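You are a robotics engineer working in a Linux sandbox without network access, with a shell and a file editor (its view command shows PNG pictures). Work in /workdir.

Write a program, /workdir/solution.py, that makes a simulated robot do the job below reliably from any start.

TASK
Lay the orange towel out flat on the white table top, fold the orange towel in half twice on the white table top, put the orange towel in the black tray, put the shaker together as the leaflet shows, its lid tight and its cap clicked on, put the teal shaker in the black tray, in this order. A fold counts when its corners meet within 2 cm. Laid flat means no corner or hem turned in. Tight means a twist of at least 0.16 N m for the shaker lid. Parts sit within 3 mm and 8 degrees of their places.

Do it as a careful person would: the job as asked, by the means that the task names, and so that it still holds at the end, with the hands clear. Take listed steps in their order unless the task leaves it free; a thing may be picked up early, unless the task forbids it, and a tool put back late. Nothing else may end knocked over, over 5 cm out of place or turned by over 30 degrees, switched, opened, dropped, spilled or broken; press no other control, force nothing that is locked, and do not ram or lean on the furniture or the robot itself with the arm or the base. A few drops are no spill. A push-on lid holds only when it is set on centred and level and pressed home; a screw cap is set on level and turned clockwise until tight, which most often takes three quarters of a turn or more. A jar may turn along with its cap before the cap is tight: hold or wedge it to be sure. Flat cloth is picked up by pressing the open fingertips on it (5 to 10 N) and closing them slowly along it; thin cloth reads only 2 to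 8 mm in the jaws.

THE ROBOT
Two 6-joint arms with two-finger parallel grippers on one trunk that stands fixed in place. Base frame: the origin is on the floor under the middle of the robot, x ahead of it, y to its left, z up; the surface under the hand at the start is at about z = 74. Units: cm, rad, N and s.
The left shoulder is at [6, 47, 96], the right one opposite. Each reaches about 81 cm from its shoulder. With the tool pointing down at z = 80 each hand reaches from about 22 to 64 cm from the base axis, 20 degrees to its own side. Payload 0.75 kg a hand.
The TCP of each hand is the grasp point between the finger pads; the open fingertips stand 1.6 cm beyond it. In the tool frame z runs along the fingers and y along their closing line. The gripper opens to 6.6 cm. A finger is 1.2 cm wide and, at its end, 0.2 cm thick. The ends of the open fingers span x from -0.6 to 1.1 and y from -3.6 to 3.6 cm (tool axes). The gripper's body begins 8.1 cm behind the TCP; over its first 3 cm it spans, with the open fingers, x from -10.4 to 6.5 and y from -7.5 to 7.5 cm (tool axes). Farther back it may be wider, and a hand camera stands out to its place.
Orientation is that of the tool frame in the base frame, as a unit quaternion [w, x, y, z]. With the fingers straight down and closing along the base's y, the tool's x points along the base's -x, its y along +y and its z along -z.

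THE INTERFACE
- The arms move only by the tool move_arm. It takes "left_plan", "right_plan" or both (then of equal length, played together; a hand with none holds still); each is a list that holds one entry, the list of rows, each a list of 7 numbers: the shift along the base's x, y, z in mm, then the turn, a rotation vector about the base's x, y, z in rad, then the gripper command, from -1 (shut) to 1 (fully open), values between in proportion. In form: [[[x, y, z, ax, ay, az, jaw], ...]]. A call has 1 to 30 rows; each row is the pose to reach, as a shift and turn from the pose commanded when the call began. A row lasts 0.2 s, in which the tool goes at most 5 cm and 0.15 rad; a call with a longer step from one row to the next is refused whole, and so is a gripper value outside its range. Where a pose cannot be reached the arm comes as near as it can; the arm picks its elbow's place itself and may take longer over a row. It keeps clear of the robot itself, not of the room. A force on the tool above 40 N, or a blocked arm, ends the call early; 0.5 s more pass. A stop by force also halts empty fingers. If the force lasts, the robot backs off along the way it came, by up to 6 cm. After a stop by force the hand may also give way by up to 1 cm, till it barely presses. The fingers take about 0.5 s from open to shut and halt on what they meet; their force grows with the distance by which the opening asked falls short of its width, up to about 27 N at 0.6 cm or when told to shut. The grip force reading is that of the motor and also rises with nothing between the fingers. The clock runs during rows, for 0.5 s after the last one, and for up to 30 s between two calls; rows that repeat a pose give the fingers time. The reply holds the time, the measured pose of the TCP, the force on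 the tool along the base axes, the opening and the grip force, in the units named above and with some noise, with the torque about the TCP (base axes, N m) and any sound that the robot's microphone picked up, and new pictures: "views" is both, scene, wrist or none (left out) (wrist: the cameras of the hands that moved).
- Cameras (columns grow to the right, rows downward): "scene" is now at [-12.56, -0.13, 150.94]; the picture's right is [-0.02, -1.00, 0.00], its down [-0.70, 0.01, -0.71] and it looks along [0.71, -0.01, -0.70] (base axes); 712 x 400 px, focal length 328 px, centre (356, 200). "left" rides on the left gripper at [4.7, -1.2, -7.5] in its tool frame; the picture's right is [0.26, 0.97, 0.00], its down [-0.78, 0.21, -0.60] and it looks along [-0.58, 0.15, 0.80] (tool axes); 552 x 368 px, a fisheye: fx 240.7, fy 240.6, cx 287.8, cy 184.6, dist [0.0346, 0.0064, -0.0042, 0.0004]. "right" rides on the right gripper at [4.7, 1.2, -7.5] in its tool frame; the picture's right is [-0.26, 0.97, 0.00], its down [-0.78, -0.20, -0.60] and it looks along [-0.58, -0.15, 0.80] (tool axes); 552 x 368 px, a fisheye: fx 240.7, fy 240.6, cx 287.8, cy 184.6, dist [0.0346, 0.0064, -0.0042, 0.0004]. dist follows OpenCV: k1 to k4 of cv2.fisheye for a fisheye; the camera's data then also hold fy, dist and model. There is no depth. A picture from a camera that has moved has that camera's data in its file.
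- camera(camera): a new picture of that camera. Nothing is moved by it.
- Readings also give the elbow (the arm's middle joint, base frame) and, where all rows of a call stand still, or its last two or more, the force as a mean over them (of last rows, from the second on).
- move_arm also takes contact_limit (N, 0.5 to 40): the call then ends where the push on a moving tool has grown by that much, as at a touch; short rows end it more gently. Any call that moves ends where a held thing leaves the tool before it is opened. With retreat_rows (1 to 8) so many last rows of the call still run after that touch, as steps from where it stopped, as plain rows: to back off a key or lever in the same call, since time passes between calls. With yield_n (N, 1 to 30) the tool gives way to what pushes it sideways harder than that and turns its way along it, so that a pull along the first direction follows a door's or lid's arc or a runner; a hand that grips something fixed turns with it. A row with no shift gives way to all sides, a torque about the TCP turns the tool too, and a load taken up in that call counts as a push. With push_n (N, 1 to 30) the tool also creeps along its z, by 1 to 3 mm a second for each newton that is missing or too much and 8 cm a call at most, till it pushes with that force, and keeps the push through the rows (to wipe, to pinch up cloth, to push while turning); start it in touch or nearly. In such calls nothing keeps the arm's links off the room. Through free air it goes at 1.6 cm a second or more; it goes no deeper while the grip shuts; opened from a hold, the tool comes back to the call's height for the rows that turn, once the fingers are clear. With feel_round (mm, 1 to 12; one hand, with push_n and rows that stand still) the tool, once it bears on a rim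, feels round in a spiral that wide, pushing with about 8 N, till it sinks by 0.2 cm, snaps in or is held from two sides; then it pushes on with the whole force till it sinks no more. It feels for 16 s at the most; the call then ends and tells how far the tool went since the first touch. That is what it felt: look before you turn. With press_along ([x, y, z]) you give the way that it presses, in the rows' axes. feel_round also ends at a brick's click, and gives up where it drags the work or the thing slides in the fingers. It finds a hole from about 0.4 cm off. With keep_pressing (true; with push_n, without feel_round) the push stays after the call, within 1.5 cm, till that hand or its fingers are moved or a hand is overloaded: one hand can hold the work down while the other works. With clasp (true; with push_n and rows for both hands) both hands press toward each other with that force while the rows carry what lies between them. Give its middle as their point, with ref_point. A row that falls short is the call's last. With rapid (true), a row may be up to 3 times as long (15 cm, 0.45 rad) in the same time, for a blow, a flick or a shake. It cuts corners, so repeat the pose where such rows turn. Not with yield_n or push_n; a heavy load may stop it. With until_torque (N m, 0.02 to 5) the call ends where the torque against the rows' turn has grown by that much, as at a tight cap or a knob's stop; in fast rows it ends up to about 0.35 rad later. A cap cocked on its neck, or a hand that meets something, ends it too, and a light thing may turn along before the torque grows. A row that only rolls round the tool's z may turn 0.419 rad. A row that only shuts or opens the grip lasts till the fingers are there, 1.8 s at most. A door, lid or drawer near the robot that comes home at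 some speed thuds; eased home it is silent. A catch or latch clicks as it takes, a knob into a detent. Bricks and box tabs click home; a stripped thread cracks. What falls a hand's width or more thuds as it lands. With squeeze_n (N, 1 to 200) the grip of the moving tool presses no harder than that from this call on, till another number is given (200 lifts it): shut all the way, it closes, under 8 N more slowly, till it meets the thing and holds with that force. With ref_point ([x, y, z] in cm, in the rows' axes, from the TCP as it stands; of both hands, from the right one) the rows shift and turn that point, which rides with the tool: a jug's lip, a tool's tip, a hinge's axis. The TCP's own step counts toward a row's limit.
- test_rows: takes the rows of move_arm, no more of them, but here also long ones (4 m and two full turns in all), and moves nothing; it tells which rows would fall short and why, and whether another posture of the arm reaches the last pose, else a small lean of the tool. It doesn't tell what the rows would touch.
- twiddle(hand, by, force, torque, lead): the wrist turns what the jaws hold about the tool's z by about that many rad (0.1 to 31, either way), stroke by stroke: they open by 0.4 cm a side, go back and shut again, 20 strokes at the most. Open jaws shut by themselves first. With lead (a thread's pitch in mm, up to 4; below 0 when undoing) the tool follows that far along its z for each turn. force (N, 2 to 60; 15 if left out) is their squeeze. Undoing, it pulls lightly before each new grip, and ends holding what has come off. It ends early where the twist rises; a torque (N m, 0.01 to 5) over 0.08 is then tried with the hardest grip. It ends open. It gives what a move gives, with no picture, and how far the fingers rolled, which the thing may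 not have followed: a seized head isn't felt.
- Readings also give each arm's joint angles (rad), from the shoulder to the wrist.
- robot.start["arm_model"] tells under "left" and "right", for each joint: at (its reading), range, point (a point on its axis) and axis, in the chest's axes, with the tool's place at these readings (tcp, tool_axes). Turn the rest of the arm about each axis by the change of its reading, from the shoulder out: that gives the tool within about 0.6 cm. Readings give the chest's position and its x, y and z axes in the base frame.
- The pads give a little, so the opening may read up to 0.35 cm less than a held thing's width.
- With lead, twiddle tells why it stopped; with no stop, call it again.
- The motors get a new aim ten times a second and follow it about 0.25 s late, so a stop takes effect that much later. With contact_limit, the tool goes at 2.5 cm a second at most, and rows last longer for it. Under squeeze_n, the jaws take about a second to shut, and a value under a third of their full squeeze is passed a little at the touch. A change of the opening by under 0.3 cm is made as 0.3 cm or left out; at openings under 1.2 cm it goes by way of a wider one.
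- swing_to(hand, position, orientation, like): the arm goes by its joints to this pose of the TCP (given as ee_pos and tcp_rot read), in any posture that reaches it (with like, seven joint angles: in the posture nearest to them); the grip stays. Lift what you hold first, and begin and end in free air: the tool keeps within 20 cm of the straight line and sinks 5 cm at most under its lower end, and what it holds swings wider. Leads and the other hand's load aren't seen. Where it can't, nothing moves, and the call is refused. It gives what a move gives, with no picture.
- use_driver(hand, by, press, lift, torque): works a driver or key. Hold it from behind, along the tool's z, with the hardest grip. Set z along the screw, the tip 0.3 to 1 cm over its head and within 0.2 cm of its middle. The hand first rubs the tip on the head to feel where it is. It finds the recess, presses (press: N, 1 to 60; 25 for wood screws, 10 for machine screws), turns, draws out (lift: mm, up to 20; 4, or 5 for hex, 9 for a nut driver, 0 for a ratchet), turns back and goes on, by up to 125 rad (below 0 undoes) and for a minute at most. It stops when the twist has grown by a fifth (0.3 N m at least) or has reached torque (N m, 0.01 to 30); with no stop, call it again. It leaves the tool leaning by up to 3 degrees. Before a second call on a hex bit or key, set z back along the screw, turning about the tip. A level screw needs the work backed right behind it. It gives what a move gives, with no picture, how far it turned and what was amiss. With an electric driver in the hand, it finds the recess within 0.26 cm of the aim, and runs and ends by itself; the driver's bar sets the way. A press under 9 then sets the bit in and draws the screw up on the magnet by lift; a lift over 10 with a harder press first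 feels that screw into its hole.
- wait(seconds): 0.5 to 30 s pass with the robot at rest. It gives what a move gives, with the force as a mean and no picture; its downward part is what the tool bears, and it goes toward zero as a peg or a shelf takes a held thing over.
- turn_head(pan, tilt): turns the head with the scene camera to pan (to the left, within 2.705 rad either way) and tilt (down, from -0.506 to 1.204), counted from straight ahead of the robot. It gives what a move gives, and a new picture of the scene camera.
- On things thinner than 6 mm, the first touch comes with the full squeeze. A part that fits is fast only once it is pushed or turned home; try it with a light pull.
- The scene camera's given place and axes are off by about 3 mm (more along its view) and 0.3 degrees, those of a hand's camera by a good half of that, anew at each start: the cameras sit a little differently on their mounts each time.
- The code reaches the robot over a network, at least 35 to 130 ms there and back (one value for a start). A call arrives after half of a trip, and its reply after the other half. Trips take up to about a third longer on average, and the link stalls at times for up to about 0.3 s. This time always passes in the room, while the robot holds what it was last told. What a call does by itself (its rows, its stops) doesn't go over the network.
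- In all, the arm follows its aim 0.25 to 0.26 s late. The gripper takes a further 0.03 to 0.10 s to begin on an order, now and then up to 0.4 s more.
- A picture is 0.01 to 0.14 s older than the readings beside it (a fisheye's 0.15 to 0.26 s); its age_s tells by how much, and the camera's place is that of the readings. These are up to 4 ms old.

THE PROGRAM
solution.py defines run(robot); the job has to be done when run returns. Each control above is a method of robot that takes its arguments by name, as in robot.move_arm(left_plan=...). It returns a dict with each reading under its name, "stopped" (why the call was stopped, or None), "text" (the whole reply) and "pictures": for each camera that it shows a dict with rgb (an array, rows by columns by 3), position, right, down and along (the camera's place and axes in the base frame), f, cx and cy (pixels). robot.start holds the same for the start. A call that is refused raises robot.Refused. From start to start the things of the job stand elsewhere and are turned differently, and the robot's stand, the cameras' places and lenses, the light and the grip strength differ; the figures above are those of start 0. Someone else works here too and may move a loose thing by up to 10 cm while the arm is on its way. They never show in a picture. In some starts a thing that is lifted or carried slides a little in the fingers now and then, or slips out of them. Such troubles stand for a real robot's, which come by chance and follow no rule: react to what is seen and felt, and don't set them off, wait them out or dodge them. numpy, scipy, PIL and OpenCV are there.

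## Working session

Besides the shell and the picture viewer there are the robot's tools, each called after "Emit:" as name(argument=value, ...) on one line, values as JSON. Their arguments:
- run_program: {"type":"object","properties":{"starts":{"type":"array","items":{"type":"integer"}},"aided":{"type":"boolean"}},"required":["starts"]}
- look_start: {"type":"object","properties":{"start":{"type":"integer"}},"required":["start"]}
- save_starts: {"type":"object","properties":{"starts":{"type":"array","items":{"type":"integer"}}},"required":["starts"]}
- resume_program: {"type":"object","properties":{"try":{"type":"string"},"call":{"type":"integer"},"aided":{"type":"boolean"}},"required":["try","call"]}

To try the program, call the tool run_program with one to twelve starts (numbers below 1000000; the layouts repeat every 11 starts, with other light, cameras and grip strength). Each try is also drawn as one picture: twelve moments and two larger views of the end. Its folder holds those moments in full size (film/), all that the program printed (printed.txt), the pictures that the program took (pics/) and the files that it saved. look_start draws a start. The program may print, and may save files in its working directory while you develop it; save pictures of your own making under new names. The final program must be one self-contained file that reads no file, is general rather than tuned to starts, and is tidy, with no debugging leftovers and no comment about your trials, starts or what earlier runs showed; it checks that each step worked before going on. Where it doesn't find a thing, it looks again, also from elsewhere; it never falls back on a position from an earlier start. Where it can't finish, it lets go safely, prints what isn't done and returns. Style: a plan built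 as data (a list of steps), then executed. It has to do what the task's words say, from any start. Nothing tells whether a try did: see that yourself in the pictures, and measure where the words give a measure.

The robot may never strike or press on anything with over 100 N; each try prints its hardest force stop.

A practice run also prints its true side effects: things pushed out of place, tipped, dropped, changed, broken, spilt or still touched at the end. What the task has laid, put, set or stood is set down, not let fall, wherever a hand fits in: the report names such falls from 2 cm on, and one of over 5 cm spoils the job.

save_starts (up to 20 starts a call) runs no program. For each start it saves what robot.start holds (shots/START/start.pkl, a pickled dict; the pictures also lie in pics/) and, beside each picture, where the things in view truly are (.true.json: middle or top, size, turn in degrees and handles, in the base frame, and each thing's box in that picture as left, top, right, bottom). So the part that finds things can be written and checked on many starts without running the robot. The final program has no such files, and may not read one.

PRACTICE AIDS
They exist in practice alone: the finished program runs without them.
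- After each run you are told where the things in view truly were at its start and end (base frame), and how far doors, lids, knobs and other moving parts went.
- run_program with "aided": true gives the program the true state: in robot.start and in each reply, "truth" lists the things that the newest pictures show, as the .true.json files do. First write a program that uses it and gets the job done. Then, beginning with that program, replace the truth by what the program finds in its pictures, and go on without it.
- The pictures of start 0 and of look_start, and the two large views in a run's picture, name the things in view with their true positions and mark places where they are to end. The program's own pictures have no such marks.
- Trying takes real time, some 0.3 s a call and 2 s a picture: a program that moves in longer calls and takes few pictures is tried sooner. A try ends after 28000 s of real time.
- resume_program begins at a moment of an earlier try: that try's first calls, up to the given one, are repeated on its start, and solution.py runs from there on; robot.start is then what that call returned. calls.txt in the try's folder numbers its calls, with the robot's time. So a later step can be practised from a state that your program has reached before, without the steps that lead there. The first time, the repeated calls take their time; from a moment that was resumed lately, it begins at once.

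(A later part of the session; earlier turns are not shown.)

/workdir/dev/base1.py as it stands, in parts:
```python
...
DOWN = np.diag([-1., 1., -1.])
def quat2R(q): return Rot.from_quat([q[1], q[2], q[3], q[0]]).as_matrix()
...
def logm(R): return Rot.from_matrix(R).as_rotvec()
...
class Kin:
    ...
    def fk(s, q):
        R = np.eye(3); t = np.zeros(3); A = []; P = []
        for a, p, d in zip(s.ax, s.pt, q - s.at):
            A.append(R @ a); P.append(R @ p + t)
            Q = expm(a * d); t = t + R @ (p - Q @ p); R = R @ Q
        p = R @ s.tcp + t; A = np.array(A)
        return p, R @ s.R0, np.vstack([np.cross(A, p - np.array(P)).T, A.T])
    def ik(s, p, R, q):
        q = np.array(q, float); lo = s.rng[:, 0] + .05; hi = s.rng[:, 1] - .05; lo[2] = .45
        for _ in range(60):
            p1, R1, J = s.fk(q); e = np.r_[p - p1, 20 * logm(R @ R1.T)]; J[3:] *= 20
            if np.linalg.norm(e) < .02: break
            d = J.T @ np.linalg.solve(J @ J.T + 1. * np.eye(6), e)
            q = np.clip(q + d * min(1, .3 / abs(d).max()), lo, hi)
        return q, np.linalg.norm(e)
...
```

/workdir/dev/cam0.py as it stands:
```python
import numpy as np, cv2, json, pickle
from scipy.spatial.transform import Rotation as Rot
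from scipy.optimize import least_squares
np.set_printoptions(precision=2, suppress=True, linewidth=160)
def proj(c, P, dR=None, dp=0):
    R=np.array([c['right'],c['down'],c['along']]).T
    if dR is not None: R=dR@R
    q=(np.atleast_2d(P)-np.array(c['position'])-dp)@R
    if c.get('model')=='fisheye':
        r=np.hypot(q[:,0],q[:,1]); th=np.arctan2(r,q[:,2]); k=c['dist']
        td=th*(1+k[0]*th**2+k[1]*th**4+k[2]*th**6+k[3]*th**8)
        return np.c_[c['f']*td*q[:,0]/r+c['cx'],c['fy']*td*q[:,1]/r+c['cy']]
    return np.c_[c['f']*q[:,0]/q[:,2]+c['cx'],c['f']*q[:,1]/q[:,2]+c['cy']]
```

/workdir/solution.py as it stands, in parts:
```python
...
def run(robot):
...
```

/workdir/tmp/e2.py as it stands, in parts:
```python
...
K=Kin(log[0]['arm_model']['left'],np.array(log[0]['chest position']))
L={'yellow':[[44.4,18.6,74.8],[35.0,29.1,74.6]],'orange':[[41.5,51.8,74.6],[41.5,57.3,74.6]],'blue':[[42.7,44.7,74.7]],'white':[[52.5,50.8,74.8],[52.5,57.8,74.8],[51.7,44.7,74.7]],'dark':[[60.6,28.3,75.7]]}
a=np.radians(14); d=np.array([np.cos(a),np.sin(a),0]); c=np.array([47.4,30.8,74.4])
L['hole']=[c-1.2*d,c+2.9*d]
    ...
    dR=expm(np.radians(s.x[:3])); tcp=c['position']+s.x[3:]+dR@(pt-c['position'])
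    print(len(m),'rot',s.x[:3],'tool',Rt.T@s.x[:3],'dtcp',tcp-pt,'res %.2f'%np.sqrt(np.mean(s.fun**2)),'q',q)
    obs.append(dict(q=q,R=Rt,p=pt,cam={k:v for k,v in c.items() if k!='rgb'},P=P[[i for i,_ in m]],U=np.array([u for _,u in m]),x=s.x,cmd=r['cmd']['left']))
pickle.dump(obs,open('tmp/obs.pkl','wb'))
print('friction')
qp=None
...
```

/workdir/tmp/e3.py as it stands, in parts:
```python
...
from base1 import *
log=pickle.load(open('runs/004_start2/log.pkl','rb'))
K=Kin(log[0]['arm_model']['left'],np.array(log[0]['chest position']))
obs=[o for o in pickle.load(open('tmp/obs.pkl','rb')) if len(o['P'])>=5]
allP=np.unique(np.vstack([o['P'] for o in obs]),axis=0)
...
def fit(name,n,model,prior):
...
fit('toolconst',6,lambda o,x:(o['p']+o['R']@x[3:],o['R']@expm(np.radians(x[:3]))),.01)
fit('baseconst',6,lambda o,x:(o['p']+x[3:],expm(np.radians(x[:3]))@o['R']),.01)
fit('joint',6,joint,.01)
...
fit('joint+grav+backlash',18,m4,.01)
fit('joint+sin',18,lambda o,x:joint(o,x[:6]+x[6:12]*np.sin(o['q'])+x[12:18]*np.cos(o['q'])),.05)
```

```bash
cd /workdir; cat > tmp/e4.py <<'E'
import sys; sys.path.insert(0,'dev')
src2=open('tmp/e2.py').read(); src3=open('tmp/e3.py').read()
st=sys.argv[1]
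T={'7':('[[53.6,18.7,74.8],[36.9,27.5,74.6]]','[[65.0,31.1,75.7]]','-37','[50.6,32.4,74.4]'),'10':('[[32.7,11.9,74.8],[44.3,30.7,74.6]]','[[65.9,32.3,75.7]]','-10','[53.5,25.0,74.4]')}[st]
s=src2.split("print('friction')")[0].replace('004_start2','005_start'+st).replace('[[44.4,18.6,74.8],[35.0,29.1,74.6]]',T[0]).replace('[[60.6,28.3,75.7]]',T[1]).replace('radians(14)','radians(%s)'%T[2]).replace('[47.4,30.8,74.4]',T[3]).replace("    print(len(m)","    if 0: print(len(m)").replace('<25','<35').replace('tmp/obs.pkl','tmp/obs%s.pkl'%st).replace('uv+s,6','uv+s,8')
exec(s)
exec(src3.replace('004_start2','005_start'+st).replace('tmp/obs.pkl','tmp/obs%s.pkl'%st).replace("fit('joint+sin'","#").replace("fit('baseconst'","#"))
E
(OMP_NUM_THREADS=1 python3 tmp/e4.py 7 > tmp/o7 & OMP_NUM_THREADS=1 python3 tmp/e4.py 10 > tmp/o10; wait); cat tmp/o7 tmp/o10
cat > tmp/e5.py <<'E'
import sys; sys.path.insert(0,'dev')
from cam0 import *
from base1 import *
import matplotlib; matplotlib.use('Agg'); import matplotlib.pyplot as plt
E
python3 tmp/e5.py
```

```text
toolconst rms 2.82 med 1.55 [ 1.04  0.22 -5.81 -1.25 -0.21  0.91] mount [-0.    0.01  0.02 -0.   -0.    0.  ]
joint rms 0.62 med 0.27 [-1.35  0.64 -1.07  2.79  2.6   4.29] mount [ 0.34 -0.02 -0.01 -0.22  0.06 -0.01]
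joint+grav rms 0.56 med 0.25 [-1.32  1.86 -0.71  2.78  2.56  4.4   0.   -0.89 -0.54 -0.39  0.56  0.07] mount [ 0.06 -0.12 -0.   -0.15 -0.1   0.05]
joint+grav+pos rms 0.47 med 0.13 [-0.85 -0.38  1.08  2.93  2.33  4.55  0.    0.08 -0.92  0.08  0.41  0.1   1.01  0.24 -0.14 -0.23 -0.1   0.15] mount [ 0.1  -0.03 -0.   -0.   -0.    0.  ]
joint+grav+backlash rms 0.56 med 0.22 [-1.37  1.88 -2.28  2.74  2.6   4.11  0.   -0.82  0.97 -0.18 -0.02  0.18 -0.09  0.03  0.04  0.01 -0.03 -0.07] mount [ 0.02 -0.13 -0.   -0.21  0.03  0.17]
toolconst rms 4.32 med 1.84 [ 1.05  2.71 -3.26 -2.5   0.09  0.09] mount [ 0.01 -0.01  0.01 -0.    0.    0.  ]
joint rms 0.38 med 0.21 [-1.73  0.15 -0.24  4.73  0.24  0.72] mount [0.17 0.13 0.   0.06 0.05 0.07]
joint+grav rms 0.35 med 0.19 [-1.67 -1.05 -0.6   4.63  0.4   0.73 -0.    0.32  0.64  0.6   0.48  0.36] mount [ 0.24  0.2   0.   -0.1   0.07  0.44]
joint+grav+pos rms 0.32 med 0.15 [-1.46 -1.2  -0.72  4.61  0.5   0.87 -0.    0.23  0.54  0.02  0.06  0.03 -0.22  0.2  -0.74  0.04 -0.01  0.02] mount [0.21 0.09 0.   0.   0.   0.  ]
joint+grav+backlash rms 0.34 med 0.17 [-1.68 -1.05 -0.98  4.62  0.42  0.67 -0.    0.35  0.98  0.66  0.3   0.31  0.    0.    0.01  0.01 -0.02  0.02] mount [ 0.26  0.2  -0.   -0.09  0.11  0.44]Traceback (most recent call last):
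  File "/workdir/tmp/e5.py", line 4, in <module>
    import matplotlib; matplotlib.use('Agg'); import matplotlib.pyplot as plt
    ^^^^^^^^^^^^^^^^^
ModuleNotFoundError: No module named 'matplotlib'
```

```bash
cd /workdir
cat > tmp/e5.py <<'E'
import sys; sys.path.insert(0,'dev')
from cam0 import *
from base1 import *
for st in ('7','10'):
  log=pickle.load(open(f'runs/005_start{st}/log.pkl','rb'))
  for h,sl in (('right',slice(-89,None)),('left',slice(3,27))):
    K=Kin(log[0]['arm_model'][h],np.array(log[0]['chest position']))
    p0=np.array(log[0][h+'_ee_pos']); R0=quat2R(log[0][h+'_tcp_rot'])
    D=[]
    for i in range(len(log))[sl]:
        r=log[i]; q=np.array(r[h+'_joint angles'])[[0,1,3,4,5,6]]; qp=np.array(log[i-1][h+'_joint angles'])[[0,1,3,4,5,6]]
        p,R,J=K.fk(q); W=np.r_[r[h+'_mean force'],np.array(r[h+'_moment'])*100]; tau=J.T@W/100
        qm,_=K.ik(np.array(r[h+'_ee_pos']),quat2R(r[h+'_tcp_rot']),q)
        pc,Rc=r['cmd'][h]
        Jc=J[:3]+np.cross(J[3:].T,-12*R[:,2]-2*R[:,0]).T
        D.append(dict(q=q,dq=q-qp,tau=tau,J=J,e=np.r_[pc-r[h+'_ee_pos'],logm(Rc@quat2R(r[h+'_tcp_rot']).T)],Rc=Rc,g=Jc[2]/100))
    def dev(x): return np.array([np.linalg.solve(d['J'],d['e']+np.r_[x[:3],d['Rc']@x[3:6]]) for d in D])
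    tau=np.array([d['tau'] for d in D]); g=np.array([d['g'] for d in D]); dq=np.array([d['dq'] for d in D])
    def res(x): return ((dev(x)-x[6:12]*tau-x[12:18]*g)*[55,55,35,15,20,10]).ravel()
    s=least_squares(res,np.zeros(18),loss='soft_l1',f_scale=.1)
    print(st,h,'e0',s.x[:3],np.degrees(s.x[3:6]),'DOWN would be',np.degrees(logm(R0.T@DOWN)))
    print(' 1/k mrad/Nm',1000*s.x[6:12],'sag mrad/m',1000*s.x[12:18],'res cm',np.std(s.fun.reshape(-1,6),0))
    E=dev(s.x)-s.x[12:18]*g
    for j in range(6):
        out=''
        for lo,hi in ((-9,-.1),(-.1,-.02),(-.02,-.002),(.002,.02),(.02,.1),(.1,9)):
            m=(dq[:,j]>lo)&(dq[:,j]<hi); out+='  %5.1f+-%4.1f(%2d)'%(1000*E[m,j].mean(),1000*E[m,j].std(),m.sum()) if m.sum() else ' '*17
        print('  j',j,out,' g %.2f'%abs(g[:,j]).mean())
E
python3 tmp/e5.py
```

```text
7 right e0 [-0.01  0.06  0.72] [-1.   -0.93 -0.  ] DOWN would be [-1.03 -0.92  0.23]
 1/k mrad/Nm [ -6.16   6.85  -3.31   4.27   0.75 -51.76] sag mrad/m [5365.53   37.72   41.35  137.23   -4.12  -14.41] res cm [0.19 0.65 0.17 0.05 0.08 0.05]
  j 0    -3.1+- 2.8( 8)   -2.9+- 1.7(17)   -2.9+- 1.9(17)    5.2+- 1.1(12)    3.8+- 1.6(18)    3.0+- 1.7( 7)  g 0.00
  j 1    -9.8+- 6.0( 9)  -11.7+- 4.0(12)  -11.0+- 8.7(13)    8.0+- 8.2( 9)   12.8+- 4.0(20)   13.2+- 4.3(10)  g 0.50
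  j 2   -11.1+- 6.9(19)   -7.3+- 4.7(16)   -7.1+- 7.1( 8)   11.1+- 4.4(12)    8.7+- 4.6(10)    8.9+- 4.3(17)  g 0.29
  j 3    -1.8+- 2.0(15)   -0.1+- 3.0( 8)   -0.5+- 2.1(16)    2.5+- 1.7(10)    2.9+- 2.8(14)    3.1+- 5.6(11)  g 0.01
  j 4    -2.5+- 3.6(15)   -2.0+- 3.1(16)   -2.4+- 3.0(10)    1.7+- 3.5( 9)    1.3+- 3.5(13)    2.3+- 5.2(21)  g 0.03
  j 5    -5.3+- 5.1(27)   -4.0+- 1.9( 7)   -5.7+- 2.1( 9)    3.8+- 2.9( 9)    2.7+- 2.8( 8)    5.3+- 2.7(21)  g 0.00
7 left e0 [ 0.21 -0.14  0.85] [ 1.15 -0.72 -0.1 ] DOWN would be [ 1.03 -0.92 -0.23]
 1/k mrad/Nm [ -1.91   6.69  -4.72  -5.09   1.93 -46.15] sag mrad/m [1094.6    23.83   55.59  285.68  178.61  126.41] res cm [0.23 0.44 0.17 0.04 0.07 0.04]
  j 0    -3.2+- 3.7(11)   -2.1+- 0.0( 1)                     3.6+- 0.0( 1)    1.9+- 1.9( 3)    2.0+- 3.8( 8)  g 0.00
  j 1    -3.1+- 3.9( 8)    1.0+- 4.2( 4)                                                       9.1+- 8.6(11)  g 0.37
  j 2   -10.8+- 7.6(10)    9.0+- 9.8( 2)                    16.1+- 0.0( 1)   13.8+- 3.2( 2)    9.5+- 1.5( 9)  g 0.29
  j 3    -0.4+- 2.2(12)    4.5+- 0.0( 1)                                      1.1+- 3.7( 3)    1.8+- 2.5( 8)  g 0.01
  j 4    -2.7+- 3.4( 7)   -2.2+- 3.1( 5)    4.5+- 0.0( 1)   -1.7+- 0.0( 1)   -0.1+- 0.0( 1)    1.1+- 4.9( 9)  g 0.01
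  j 5    -3.3+- 4.3(12)    6.0+- 0.0( 1)                                                       3.5+- 3.4(11)  g 0.00
10 right e0 [0.13 0.12 0.71] [-1.   -0.86 -0.01] DOWN would be [-0.92 -0.8   0.23]
 1/k mrad/Nm [-10.68   1.71  -2.86   2.69   0.81 -55.44] sag mrad/m [5155.59   27.51   31.01  131.14  114.12  250.56] res cm [0.21 0.71 0.19 0.06 0.09 0.05]
  j 0    -4.9+- 2.2( 9)   -3.9+- 1.7(17)   -5.9+- 1.1(11)    5.2+- 1.4(12)    4.5+- 1.2(17)    4.7+- 2.2( 7)  g 0.00
  j 1   -16.7+- 8.2( 9)  -15.6+- 4.0(12)  -14.6+- 8.4(14)    3.7+- 9.3(12)    9.5+- 2.7(21)    9.5+- 5.0(10)  g 0.50
  j 2    -9.7+- 7.5(20)   -5.0+- 4.7(15)   -4.7+- 5.3(11)    6.8+- 3.8(10)    7.2+- 7.2(13)    5.6+- 3.8(17)  g 0.29
  j 3    -1.3+- 3.0(15)   -1.5+- 3.0( 7)   -1.0+- 3.0(15)   -0.8+- 2.4( 8)    0.9+- 3.3(16)    4.7+- 6.7(10)  g 0.01
  j 4    -2.4+- 3.5(15)   -2.1+- 3.8(16)   -1.6+- 3.2(10)    0.5+- 2.8( 9)   -0.1+- 3.0(14)    4.2+- 4.9(21)  g 0.03
  j 5    -6.4+- 6.6(27)   -4.8+- 4.3( 8)   -5.3+- 4.0( 8)    3.5+- 4.7( 8)    5.1+- 4.3( 9)    5.4+- 4.6(21)  g 0.00
10 left e0 [ 0.28 -0.23  0.81] [ 1.26 -0.58 -0.1 ] DOWN would be [ 1.03 -0.69 -0.23]
 1/k mrad/Nm [ -1.26   5.35  -4.13  -9.26   1.25 -43.01] sag mrad/m [-1675.32    15.22    58.81   374.16   213.39   -73.17] res cm [0.2  0.44 0.16 0.04 0.09 0.05]
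  j 0    -2.7+- 3.4(11)                    -1.7+- 0.0( 1)    1.4+- 0.0( 1)    2.6+- 2.2( 3)    1.9+- 2.8( 8)  g 0.00
  j 1    -4.7+- 6.6( 9)   -0.4+- 5.0( 4)                                                       5.7+- 7.1(11)  g 0.38
  j 2    -9.0+- 7.3(10)    2.6+- 5.0( 2)                     8.6+- 0.0( 1)    2.8+- 3.7( 2)    8.1+- 3.8( 9)  g 0.29
  j 3     0.3+- 3.6(12)    4.0+- 0.0( 1)                                      1.6+- 2.3( 3)    3.9+- 3.0( 8)  g 0.01
  j 4    -3.4+- 2.1( 6)   -3.7+- 3.3( 6)   -1.4+- 0.0( 1)    3.5+- 0.0( 1)   -0.5+- 0.0( 1)    3.7+- 4.5( 9)  g 0.01
  j 5    -4.2+- 5.1(12)    2.4+- 0.0( 1)                                                       4.8+- 3.6(11)  g 0.00
```

```bash
cd /workdir; cat > tmp/e6.py <<'E'
import sys; sys.path.insert(0,'dev')
from cam0 import *
from base1 import *
for st in ('7','10'):
  log=pickle.load(open(f'runs/005_start{st}/log.pkl','rb'))
  for h,sl in (('right',slice(-89,None)),('left',slice(3,27))):
    K=Kin(log[0]['arm_model'][h],np.array(log[0]['chest position']))
    p0=np.array(log[0][h+'_ee_pos']); R0=quat2R(log[0][h+'_tcp_rot'])
    D=[]; fkerr=[]
    for i in range(len(log))[sl]:
        r=log[i]; q=np.array(r[h+'_joint angles'])[[0,1,3,4,5,6]]
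        pm,Rm=np.array(r[h+'_ee_pos']),quat2R(r[h+'_tcp_rot'])
        p,R,J=K.fk(q); fkerr.append(p-pm)
        pc,Rc=r['cmd'][h]; pp,Rp=log[i-1]['cmd'][h]
        v=np.linalg.solve(J,np.r_[pc-pp,logm(Rc@Rp.T)]); dq=q-np.array(log[i-1][h+'_joint angles'])[[0,1,3,4,5,6]]
        Rc=Rc@R0.T@DOWN
        Jc=J[:3]+np.cross(J[3:].T,-12*R[:,2]-2*R[:,0]).T
        D.append(dict(q=q,v=v,ok=(np.sign(v)==np.sign(dq))&(abs(dq)>.003)&(abs(v)>.3*abs(dq)),J=J,e=np.r_[pc-pm,logm(Rc@Rm.T)],g=Jc[2]/100))
    g=np.array([d['g'] for d in D]); v=np.array([d['v'] for d in D]); ok=np.array([d['ok'] for d in D])
    def dev(x): return np.array([np.linalg.solve(d['J'],d['e']+np.r_[x[:3],0,0,0]) for d in D])
    def res(x): return np.r_[((dev(x)-x[3:9]*np.sign(v)-x[9:15]*g)*[55,55,35,15,20,10]*ok).ravel(),x[9:15]*.1]
    s=least_squares(res,np.zeros(15),loss='soft_l1',f_scale=.1)
    print(st,h,'e0',s.x[:3],'fkerr',np.mean(fkerr,0),np.std(fkerr,0))
    print(' band',1000*s.x[3:9],'sag mrad/m',1000*s.x[9:15])
    E=dev(s.x)-s.x[9:15]*g
    for j in range(6):
        out=''
        for lo,hi in ((-9,-.1),(-.1,-.02),(-.02,-.002),(.002,.02),(.02,.1),(.1,9)):
            m=(v[:,j]>lo)&(v[:,j]<hi)&ok[:,j]; out+='  %5.1f+-%4.1f(%2d)'%(1000*E[m,j].mean(),1000*E[m,j].std(),m.sum()) if m.sum() else ' '*17
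        if h=='right':print('  j',j,out,' g %.2f'%abs(g[:,j]).mean())
E
python3 tmp/e6.py
```

```text
7 right e0 [-0.03  0.02  0.84] fkerr [0.   0.02 0.  ] [0.03 0.03 0.04]
 band [ 3.61 12.63  9.73  1.71  2.59  4.25] sag mrad/m [  -0.     42.29   41.93  100.91 -102.4  -284.54]
  j 0    -4.3+- 2.9(10)   -3.3+- 1.5(17)   -4.5+- 0.9( 9)    4.3+- 1.2(11)    3.0+- 1.6(16)    2.6+- 1.9( 8)  g 0.00
  j 1   -10.2+- 4.5( 8)  -14.0+- 3.7(15)  -11.8+- 2.5( 5)    9.9+- 2.0( 4)   13.0+- 3.4(14)   12.6+- 4.8(18)  g 0.50
  j 2   -10.8+- 5.6(25)   -8.1+- 3.3(13)  -12.1+- 4.4( 2)   10.7+- 3.0( 6)   10.3+- 5.3(15)    9.9+- 4.4(15)  g 0.29
  j 3    -0.9+- 2.1(13)   -0.5+- 2.2(10)    0.4+- 2.1( 9)    2.7+- 1.7( 4)    3.0+- 1.8(12)    4.0+- 4.8(12)  g 0.01
  j 4    -3.4+- 3.8(15)   -1.6+- 3.6(14)   -2.5+- 2.8( 7)    1.7+- 3.5( 7)    2.4+- 3.4(13)    2.5+- 4.8(20)  g 0.03
  j 5    -1.7+- 4.4(27)   -1.1+- 2.5( 8)   -1.6+- 2.2( 7)    7.6+- 3.1( 7)    6.7+- 3.1(10)    7.7+- 2.9(20)  g 0.00
7 left e0 [-0.04  0.03  0.96] fkerr [-0.    0.02  0.01] [0.02 0.02 0.03]
 band [ 4.13  9.81 11.02  1.71  1.61  4.99] sag mrad/m [  -0.     39.37   23.98   68.21   86.18 -135.75]
10 right e0 [0.11 0.06 0.9 ] fkerr [-0.   -0.01 -0.01] [0.03 0.03 0.04]
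 band [ 4.84 13.29  6.96  1.93  2.4   4.43] sag mrad/m [   0.     43.     34.56  -15.83  -51.   -544.8 ]
  j 0    -5.7+- 2.3(10)   -4.6+- 1.7(18)   -5.5+- 1.6( 7)    5.2+- 1.3(10)    4.4+- 1.1(16)    4.0+- 2.3( 8)  g 0.00
  j 1   -13.6+- 5.4( 8)  -14.2+- 4.2(15)  -12.4+- 1.8( 5)   12.9+- 2.5( 4)   13.7+- 3.0(14)   13.8+- 5.0(18)  g 0.50
  j 2    -8.1+- 7.9(25)   -6.5+- 2.4(13)   -6.9+- 2.0( 3)    6.3+- 4.0( 7)    8.0+- 6.6(16)    7.1+- 3.7(15)  g 0.29
  j 3    -3.2+- 3.5(14)   -3.5+- 2.3( 9)   -2.3+- 2.6(11)   -1.2+- 1.9( 4)   -0.4+- 2.5(10)    1.4+- 3.3(13)  g 0.01
  j 4    -3.0+- 3.8(15)   -1.2+- 4.1(13)   -2.4+- 2.9( 8)    2.6+- 2.0( 6)   -0.4+- 2.7(13)    4.8+- 4.7(20)  g 0.03
  j 5    -0.8+- 4.9(27)    0.6+- 5.4( 8)    0.5+- 4.7( 6)    8.1+- 5.2( 7)    9.7+- 3.1(10)    8.9+- 5.1(20)  g 0.00
10 left e0 [ 0.03 -0.06  0.83] fkerr [-0.    0.    0.01] [0.03 0.02 0.03]
 band [3.3  8.13 7.82 3.03 3.75 5.39] sag mrad/m [   0.     35.38   20.84   76.52    6.92 -108.06]
```

```bash
cd /workdir; mkdir -p src; cat > src/a_core.py <<'E'
"""Spread, fold and stow a towel, then build a shaker and stow it, with two arms.

Units are cm, N and degrees (joints: rad) in the robot's base frame. The job is the
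list PLAN at the end of this file; run() executes it step by step.
"""
import itertools

import cv2
import numpy as np
from scipy import ndimage
from scipy.optimize import least_squares
from scipy.spatial.transform import Rotation

UP = np.array([0.0, 0.0, 1.0])
FINGERS_DOWN = np.diag([-1.0, 1.0, -1.0])
TIP = 1.6                 # the fingertips stand this far beyond the TCP
FULL_OPENING = 6.6


class Trouble(Exception):
    """A step cannot be finished."""


# ---------------------------------------------------------------- geometry

def unit(v):
    v = np.asarray(v, float)
    return v / np.maximum(np.linalg.norm(v, axis=-1, keepdims=True), 1e-12)


def norm(v):
    return float(np.linalg.norm(v))


def expm(rotvec):
    return cv2.Rodrigues(np.asarray(rotvec, float))[0]


def logm(R):
    return Rotation.from_matrix(R).as_rotvec()


def turn(axis, degrees):
    return expm(unit(axis) * np.radians(degrees))


def heading(degrees):
    return np.array([np.cos(np.radians(degrees)), np.sin(np.radians(degrees)), 0.0])


def bearing(v):
    return float(np.degrees(np.arctan2(v[1], v[0])))


def wrap(degrees, period=360.0):
    return (degrees + period / 2) % period - period / 2


def at(point, z):
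    return np.array([point[0], point[1], z], float)


def tool(yaw=0.0, lean=0.0, toward=None):
    """Fingers down, hand camera looking along `yaw`, fingertips leant toward a bearing."""
    side = heading((yaw if toward is None else toward) - 90)
    return turn(side, lean) @ turn(UP, yaw) @ FINGERS_DOWN


# ---------------------------------------------------------------- cameras

class View:
    """A picture together with the pose and the lens of its camera."""

    def __init__(self, picture, position=None, axes=None):
        self.picture = picture
        self.rgb = np.ascontiguousarray(picture["rgb"], np.uint8)
        self.p = np.array(picture["position"], float) if position is None else position
        self.R = camera_axes(picture) if axes is None else axes
        self.focal = np.array([picture["f"], picture.get("fy", picture["f"])], float)
        self.centre = np.array([picture["cx"], picture["cy"]], float) - 0.5
        self.fisheye = picture.get("model") == "fisheye"
        self.dist = np.array(picture["dist"], float) if self.fisheye else None

    def _bend(self, angle):
        return angle * np.polyval(np.r_[self.dist[::-1], 1.0], angle ** 2)

    def project(self, points):
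        q = (np.asarray(points, float) - self.p) @ self.R
        if not self.fisheye:
            return q[..., :2] / np.maximum(q[..., 2:], 1e-6) * self.focal + self.centre
        r = np.maximum(np.hypot(q[..., 0], q[..., 1]), 1e-9)
        scale = self._bend(np.minimum(np.arctan2(r, q[..., 2]), 1.7)) / r
        return q[..., :2] * scale[..., None] * self.focal + self.centre

    def own_rays(self, pixels):
        xy = (np.asarray(pixels, float) - self.centre) / self.focal
        if not self.fisheye:
            return unit(np.concatenate([xy, np.ones_like(xy[..., :1])], -1))
        r = np.maximum(np.linalg.norm(xy, axis=-1, keepdims=True), 1e-9)
        angles = np.linspace(0, 1.6, 400)
        angle = np.interp(r, self._bend(angles), angles)
        return np.concatenate([xy / r * np.sin(angle), np.cos(angle)], -1)

    def rays(self, pixels):
        return self.own_rays(pixels) @ self.R.T

    def on_level(self, pixels, z):
        """Where the rays through these pixels meet the level plane at height z."""
        d = self.rays(pixels)
        return self.p + d * ((z - self.p[2]) / np.minimum(d[..., 2:], -1e-3))

    def sample(self, image, pixels):
        grid = np.asarray(pixels, np.float32).reshape(-1, pixels.shape[-2], 2)
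        out = cv2.remap(image, grid, None, cv2.INTER_LINEAR, borderMode=cv2.BORDER_CONSTANT)
        return out.reshape(pixels.shape[:-1] + image.shape[2:])


def camera_axes(picture):
    axes = np.array([picture["right"], picture["down"], picture["along"]], float).T
    return Rotation.from_matrix(axes).as_matrix()


# ---------------------------------------------------------------- arms

class Kinematics:
    """The arm as its motors read it."""

    def __init__(self, model, chest):
        self.used = [i for i, a in enumerate(model["axis"]) if norm(a) > 0.5]
        self.zero = np.array(model["at"])[self.used]
        self.points = np.array(model["point"])[self.used] + chest
        self.axes = unit(np.array(model["axis"])[self.used])
        self.tcp = np.array(model["tcp"]) + chest
        self.R = Rotation.from_matrix(np.array(model["tool_axes"]).T).as_matrix()
        self.low, self.high = (np.array(model["range"])[self.used] + [0.08, -0.08]).T
        self.low[2] = 0.42        # the elbow stays short of stretched
        self.shoulder = self.points[1]

    def forward(self, q):
        R, t, axes, points = np.eye(3), np.zeros(3), [], []
        for axis, point, angle in zip(self.axes, self.points, q - self.zero):
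            axes.append(R @ axis)
            points.append(R @ point + t)
            Q = expm(axis * angle)
            t, R = t + R @ (point - Q @ point), R @ Q
        p, axes = R @ self.tcp + t, np.array(axes)
        return p, R @ self.R, np.vstack([np.cross(axes, p - np.array(points)).T, axes.T])

    def inverse(self, p, R, q):
        """Joint angles near q that give this pose, or None."""
        for _ in range(50):
            p1, R1, J = self.forward(q)
            miss = np.r_[p - p1, 20 * logm(R @ R1.T)]
            if norm(miss) < 0.005:
                return q
            J[3:] *= 20
            step = J.T @ np.linalg.solve(J @ J.T + 0.5 * np.eye(6), miss)
            q = np.clip(q + step * min(1, 0.3 / max(abs(step).max(), 1e-9)), self.low, self.high)
        return q if norm(miss) < 0.1 else None

    def levers(self, q):
        """How far the hand's weight hangs out from each joint, in m."""
        _, R, J = self.forward(q)
        return (J[:3] + np.cross(J[3:].T, -12 * R[:, 2] - 2 * R[:, 0]).T)[2] / 100
E
cat > tmp/c1.py <<'E'
import sys,pickle,time; sys.path.insert(0,'src')
from a_core import *
np.set_printoptions(precision=2, suppress=True, linewidth=160)
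def features(view):
    grey=cv2.cvtColor(view.rgb,cv2.COLOR_RGB2GRAY)
    big=cv2.resize(grey,None,fx=1,fy=1)
    mask=None
    if view.fisheye:
        dark=cv2.morphologyEx((grey<.3*np.percentile(grey,90)).astype(np.uint8),cv2.MORPH_OPEN,np.ones((21,21),np.uint8))
        mask=1-cv2.dilate(dark,np.ones((9,9),np.uint8))
    k,d=cv2.SIFT_create(contrastThreshold=.015,enable_precise_upscale=True).detectAndCompute(big,mask)
    d=np.sqrt(d/d.sum(1,keepdims=True))
    return view.own_rays([a.pt for a in k]),d
for st,ref in (('005_start7',[-1.35,.64,-1.07,2.79,2.6,4.29]),('005_start10',[-1.73,.15,-.24,4.73,.24,.72]),('004_start2',[0,.23,-.23,0,.23,-1.43])):
  log=pickle.load(open(f'runs/{st}/log.pkl','rb'))
  K=Kinematics(log[0]['arm_model']['left'],np.array(log[0]['chest position']))
  allp=[r for r in log[1:] if 'left' in r['pictures']]
  for sub in (allp[:8],allp[8:16],allp):
    t0=time.time()
    V=[View(r['pictures']['left']) for r in sub]; Q=[np.array(r['left_joint angles'])[K.used] for r in sub]
    M=[]
    for v,q in zip(V,Q):
        p,R,_=K.forward(q); M.append((R.T@(v.p-p),R.T@v.R))
    mp=np.mean([m[0] for m in M],0); mR=Rotation.from_matrix([m[1] for m in M]).mean().as_matrix()
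    V.append(View(log[0]['pictures']['scene']))
    F=[features(v) for v in V]
    I,J,A,B=[],[],[],[]
    for i,j in itertools.combinations(range(len(V)),2):
        a,b=F[i][0]@V[i].R.T,F[j][0]@V[j].R.T
        S=F[i][1]@F[j][1].T
        pa=V[i].p+a*((77-V[i].p[2])/np.minimum(a[:,2:],-.05)); 
        ok=(unit(pa-V[j].p)@b.T>np.cos(np.radians(20)))
        S=np.where(ok,S,0); best=S.argmax(1); top=np.sort(S,1)[:,-2:]; d=np.sqrt(2-2*top)
        good=(d[:,1]<.75*d[:,0])&(top[:,1]>.88)&(S.argmax(0)[best]==np.arange(len(a)))
        for k in np.nonzero(good)[0]: I.append(i);J.append(j);A.append(F[i][0][k]);B.append(F[j][0][best[k]])
    I,J,A,B=map(np.array,(I,J,A,B))
    sig=np.r_[np.radians([1.5,1,1,3,3,3]),[.3]*3,np.radians([.2]*3),[.15]*3,np.radians([.3]*3),[.3]*3]
    def poses(x):
        P,Rs=[],[]
        for q in Q:
            p,R,_=K.forward(q+x[:6]); P.append(p+x[6:9]+R@(mp+x[12:15])); Rs.append(R@expm(x[9:12])@mR)
        P.append(V[-1].p+x[18:21]); Rs.append(expm(x[15:18])@V[-1].R)
        return np.array(P),np.array(Rs)
    def err(x):
        P,Rs=poses(x); a=np.einsum('nij,nj->ni',Rs[I],A); b=np.einsum('nij,nj->ni',Rs[J],B); t=unit(P[J]-P[I])
        na,nb=np.cross(t,a),np.cross(t,b)
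        return 240*(na*b).sum(1)/np.sqrt((na**2).sum(1)+(nb**2).sum(1))
    x=np.zeros(len(sig))
    for sc in (10,5,2.5,1.2,.7,.7):
        w=1/(1+(err(x)/sc)**2)
        x=least_squares(lambda y:np.r_[err(y*sig)*w/max(sc,1),y],x/sig,max_nfev=4).x*sig
    e=err(x); inl=abs(e)<1.2
    dp=[];da=[]
    for r in allp:
        q=np.array(r['left_joint angles'])[K.used]; p,R,_=K.forward(q+x[:6]); p1,R1,_=K.forward(q+np.radians(ref)); dp.append(p+x[6:9]-p1); da.append(np.degrees(logm(R@R1.T)))
    print(st,len(sub),'n',len(e),'inl',inl.sum(),'scene',(inl&(J==len(Q))).sum(),'med %.2f'%np.median(abs(e[inl])),np.degrees(x[:6]),x[6:9],'| dp',np.mean(dp,0),np.std(dp,0),'da',np.mean(da,0),np.std(da,0),'%.1fs'%(time.time()-t0))
E
python3 tmp/c1.py
```

```text
005_start7 8 n 919 inl 533 scene 34 med 0.33 [-1.18  0.25  0.63  2.97  1.64  4.24] [ 0.03 -0.    0.03] | dp [-0.37  0.02 -0.54] [0.06 0.1  0.05] da [ 0.01  0.41 -0.04] [0.11 0.03 0.23] 0.9s
005_start7 8 n 1204 inl 768 scene 42 med 0.26 [-0.86 -0.04 -0.28  2.87  2.46  4.49] [-0.02  0.   -0.1 ] | dp [-0.47 -0.11 -0.04] [0.06 0.09 0.08] da [-0.01  0.02 -0.28] [0.02 0.06 0.03] 0.9s
005_start7 24 n 9586 inl 5902 scene 117 med 0.31 [-1.17  0.22 -0.13  2.93  2.33  4.46] [ 0.03 -0.01 -0.05] | dp [-0.32  0.   -0.23] [0.03 0.07 0.05] da [0.06 0.3  0.04] [0.06 0.05 0.06] 3.0s
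005_start10 8 n 828 inl 426 scene 18 med 0.29 [-1.46 -0.26 -0.1   4.57  0.21  0.61] [-0.03  0.06  0.01] | dp [-0.18  0.02  0.18] [0.04 0.03 0.05] da [-0.02 -0.34 -0.39] [0.07 0.03 0.02] 0.9s
005_start10 8 n 1146 inl 729 scene 47 med 0.28 [-1.65 -0.24 -0.3   4.55  0.63  0.67] [-0.04  0.02 -0.  ] | dp [-0.18  0.1   0.27] [0.03 0.03 0.04] da [ 0.1  -0.15 -0.23] [0.04 0.04 0.09] 1.1s
005_start10 24 n 8780 inl 5251 scene 101 med 0.31 [-1.35 -0.35 -0.35  4.61  0.47  0.77] [-0.05  0.06 -0.02] | dp [-0.24 -0.04  0.34] [0.07 0.04 0.07] da [-0.05 -0.39 -0.4 ] [0.1  0.02 0.05] 3.1s
004_start2 8 n 1286 inl 863 scene 35 med 0.25 [-0.59  0.33 -0.07  0.03  0.22 -1.27] [0.11 0.05 0.11] | dp [ 0.27  0.35 -0.02] [0.13 0.07 0.03] da [0.13 0.24 0.74] [0.05 0.04 0.01] 1.0s
004_start2 8 n 1082 inl 668 scene 34 med 0.28 [-0.48 -0.05  0.14 -0.08  0.28 -1.46] [ 0.08 -0.01  0.1 ] | dp [0.1  0.34 0.1 ] [0.13 0.05 0.03] da [0.13 0.08 0.44] [0.02 0.03 0.01] 0.9s
004_start2 30 n 16874 inl 11307 scene 147 med 0.27 [-0.41  0.4  -0.18 -0.06  0.22 -1.33] [0.04 0.03 0.17] | dp [0.19 0.25 0.03] [0.09 0.05 0.03] da [0.17 0.16 0.5 ] [0.04 0.03 0.01] 4.4s
```

```bash
cd /workdir; ls . src dev runs; python3 - <<'E'
import pickle,numpy as np,sys
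sys.path.insert(0,'src')
from a_core import *
np.set_printoptions(precision=3, suppress=True, linewidth=160)
for s in (0,1,2,3,13):
    d=pickle.load(open(f'shots/{s}/start.pkl','rb'))
    for h in ('left','right'):
        K=Kinematics(d['arm_model'][h],np.array(d['chest position']))
        p,R,_=K.forward(np.array(d[h+'_joint angles'])[K.used]); v=View(d['pictures'][h])
        print(s,h,R.T@(v.p-p),(R.T@v.R).T.ravel())
E
```

```text
.:
dev
pics
runs
shots
solution.py
src
start0
tmp

dev:
base0.py
base1.py
cam0.py
mos.py

runs:
002_start1
003_start0
004_start2
005_start10
005_start7

src:
a_core.py
0 left [ 4.858 -1.271 -7.567] [ 0.256  0.967  0.    -0.776  0.205 -0.596 -0.577  0.152  0.803]
0 right [ 4.735  1.297 -7.518] [-0.256  0.967  0.    -0.775 -0.205 -0.598 -0.578 -0.153  0.802]
1 left [ 4.837 -1.306 -7.589] [ 0.256  0.967 -0.    -0.776  0.205 -0.596 -0.576  0.153  0.803]
1 right [ 4.734  1.312 -7.465] [-0.258  0.966  0.    -0.776 -0.207 -0.596 -0.576 -0.154  0.803]
2 left [ 4.835 -1.262 -7.568] [ 0.257  0.966 -0.001 -0.776  0.206 -0.597 -0.576  0.154  0.802]
2 right [ 4.732  1.297 -7.571] [-0.256  0.967 -0.003 -0.775 -0.207 -0.597 -0.578 -0.15   0.802]
3 left [ 4.612 -1.144 -7.571] [ 0.256  0.967 -0.    -0.777  0.206 -0.595 -0.575  0.152  0.804]
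3 right [ 4.665  1.242 -7.528] [-0.257  0.966  0.001 -0.777 -0.206 -0.595 -0.575 -0.154  0.804]
13 left [ 4.943 -1.228 -7.649] [ 0.255  0.967  0.002 -0.774  0.206 -0.598 -0.579  0.152  0.801]
13 right [ 4.735  1.354 -7.457] [-0.254  0.967  0.001 -0.776 -0.203 -0.597 -0.578 -0.152  0.802]
```

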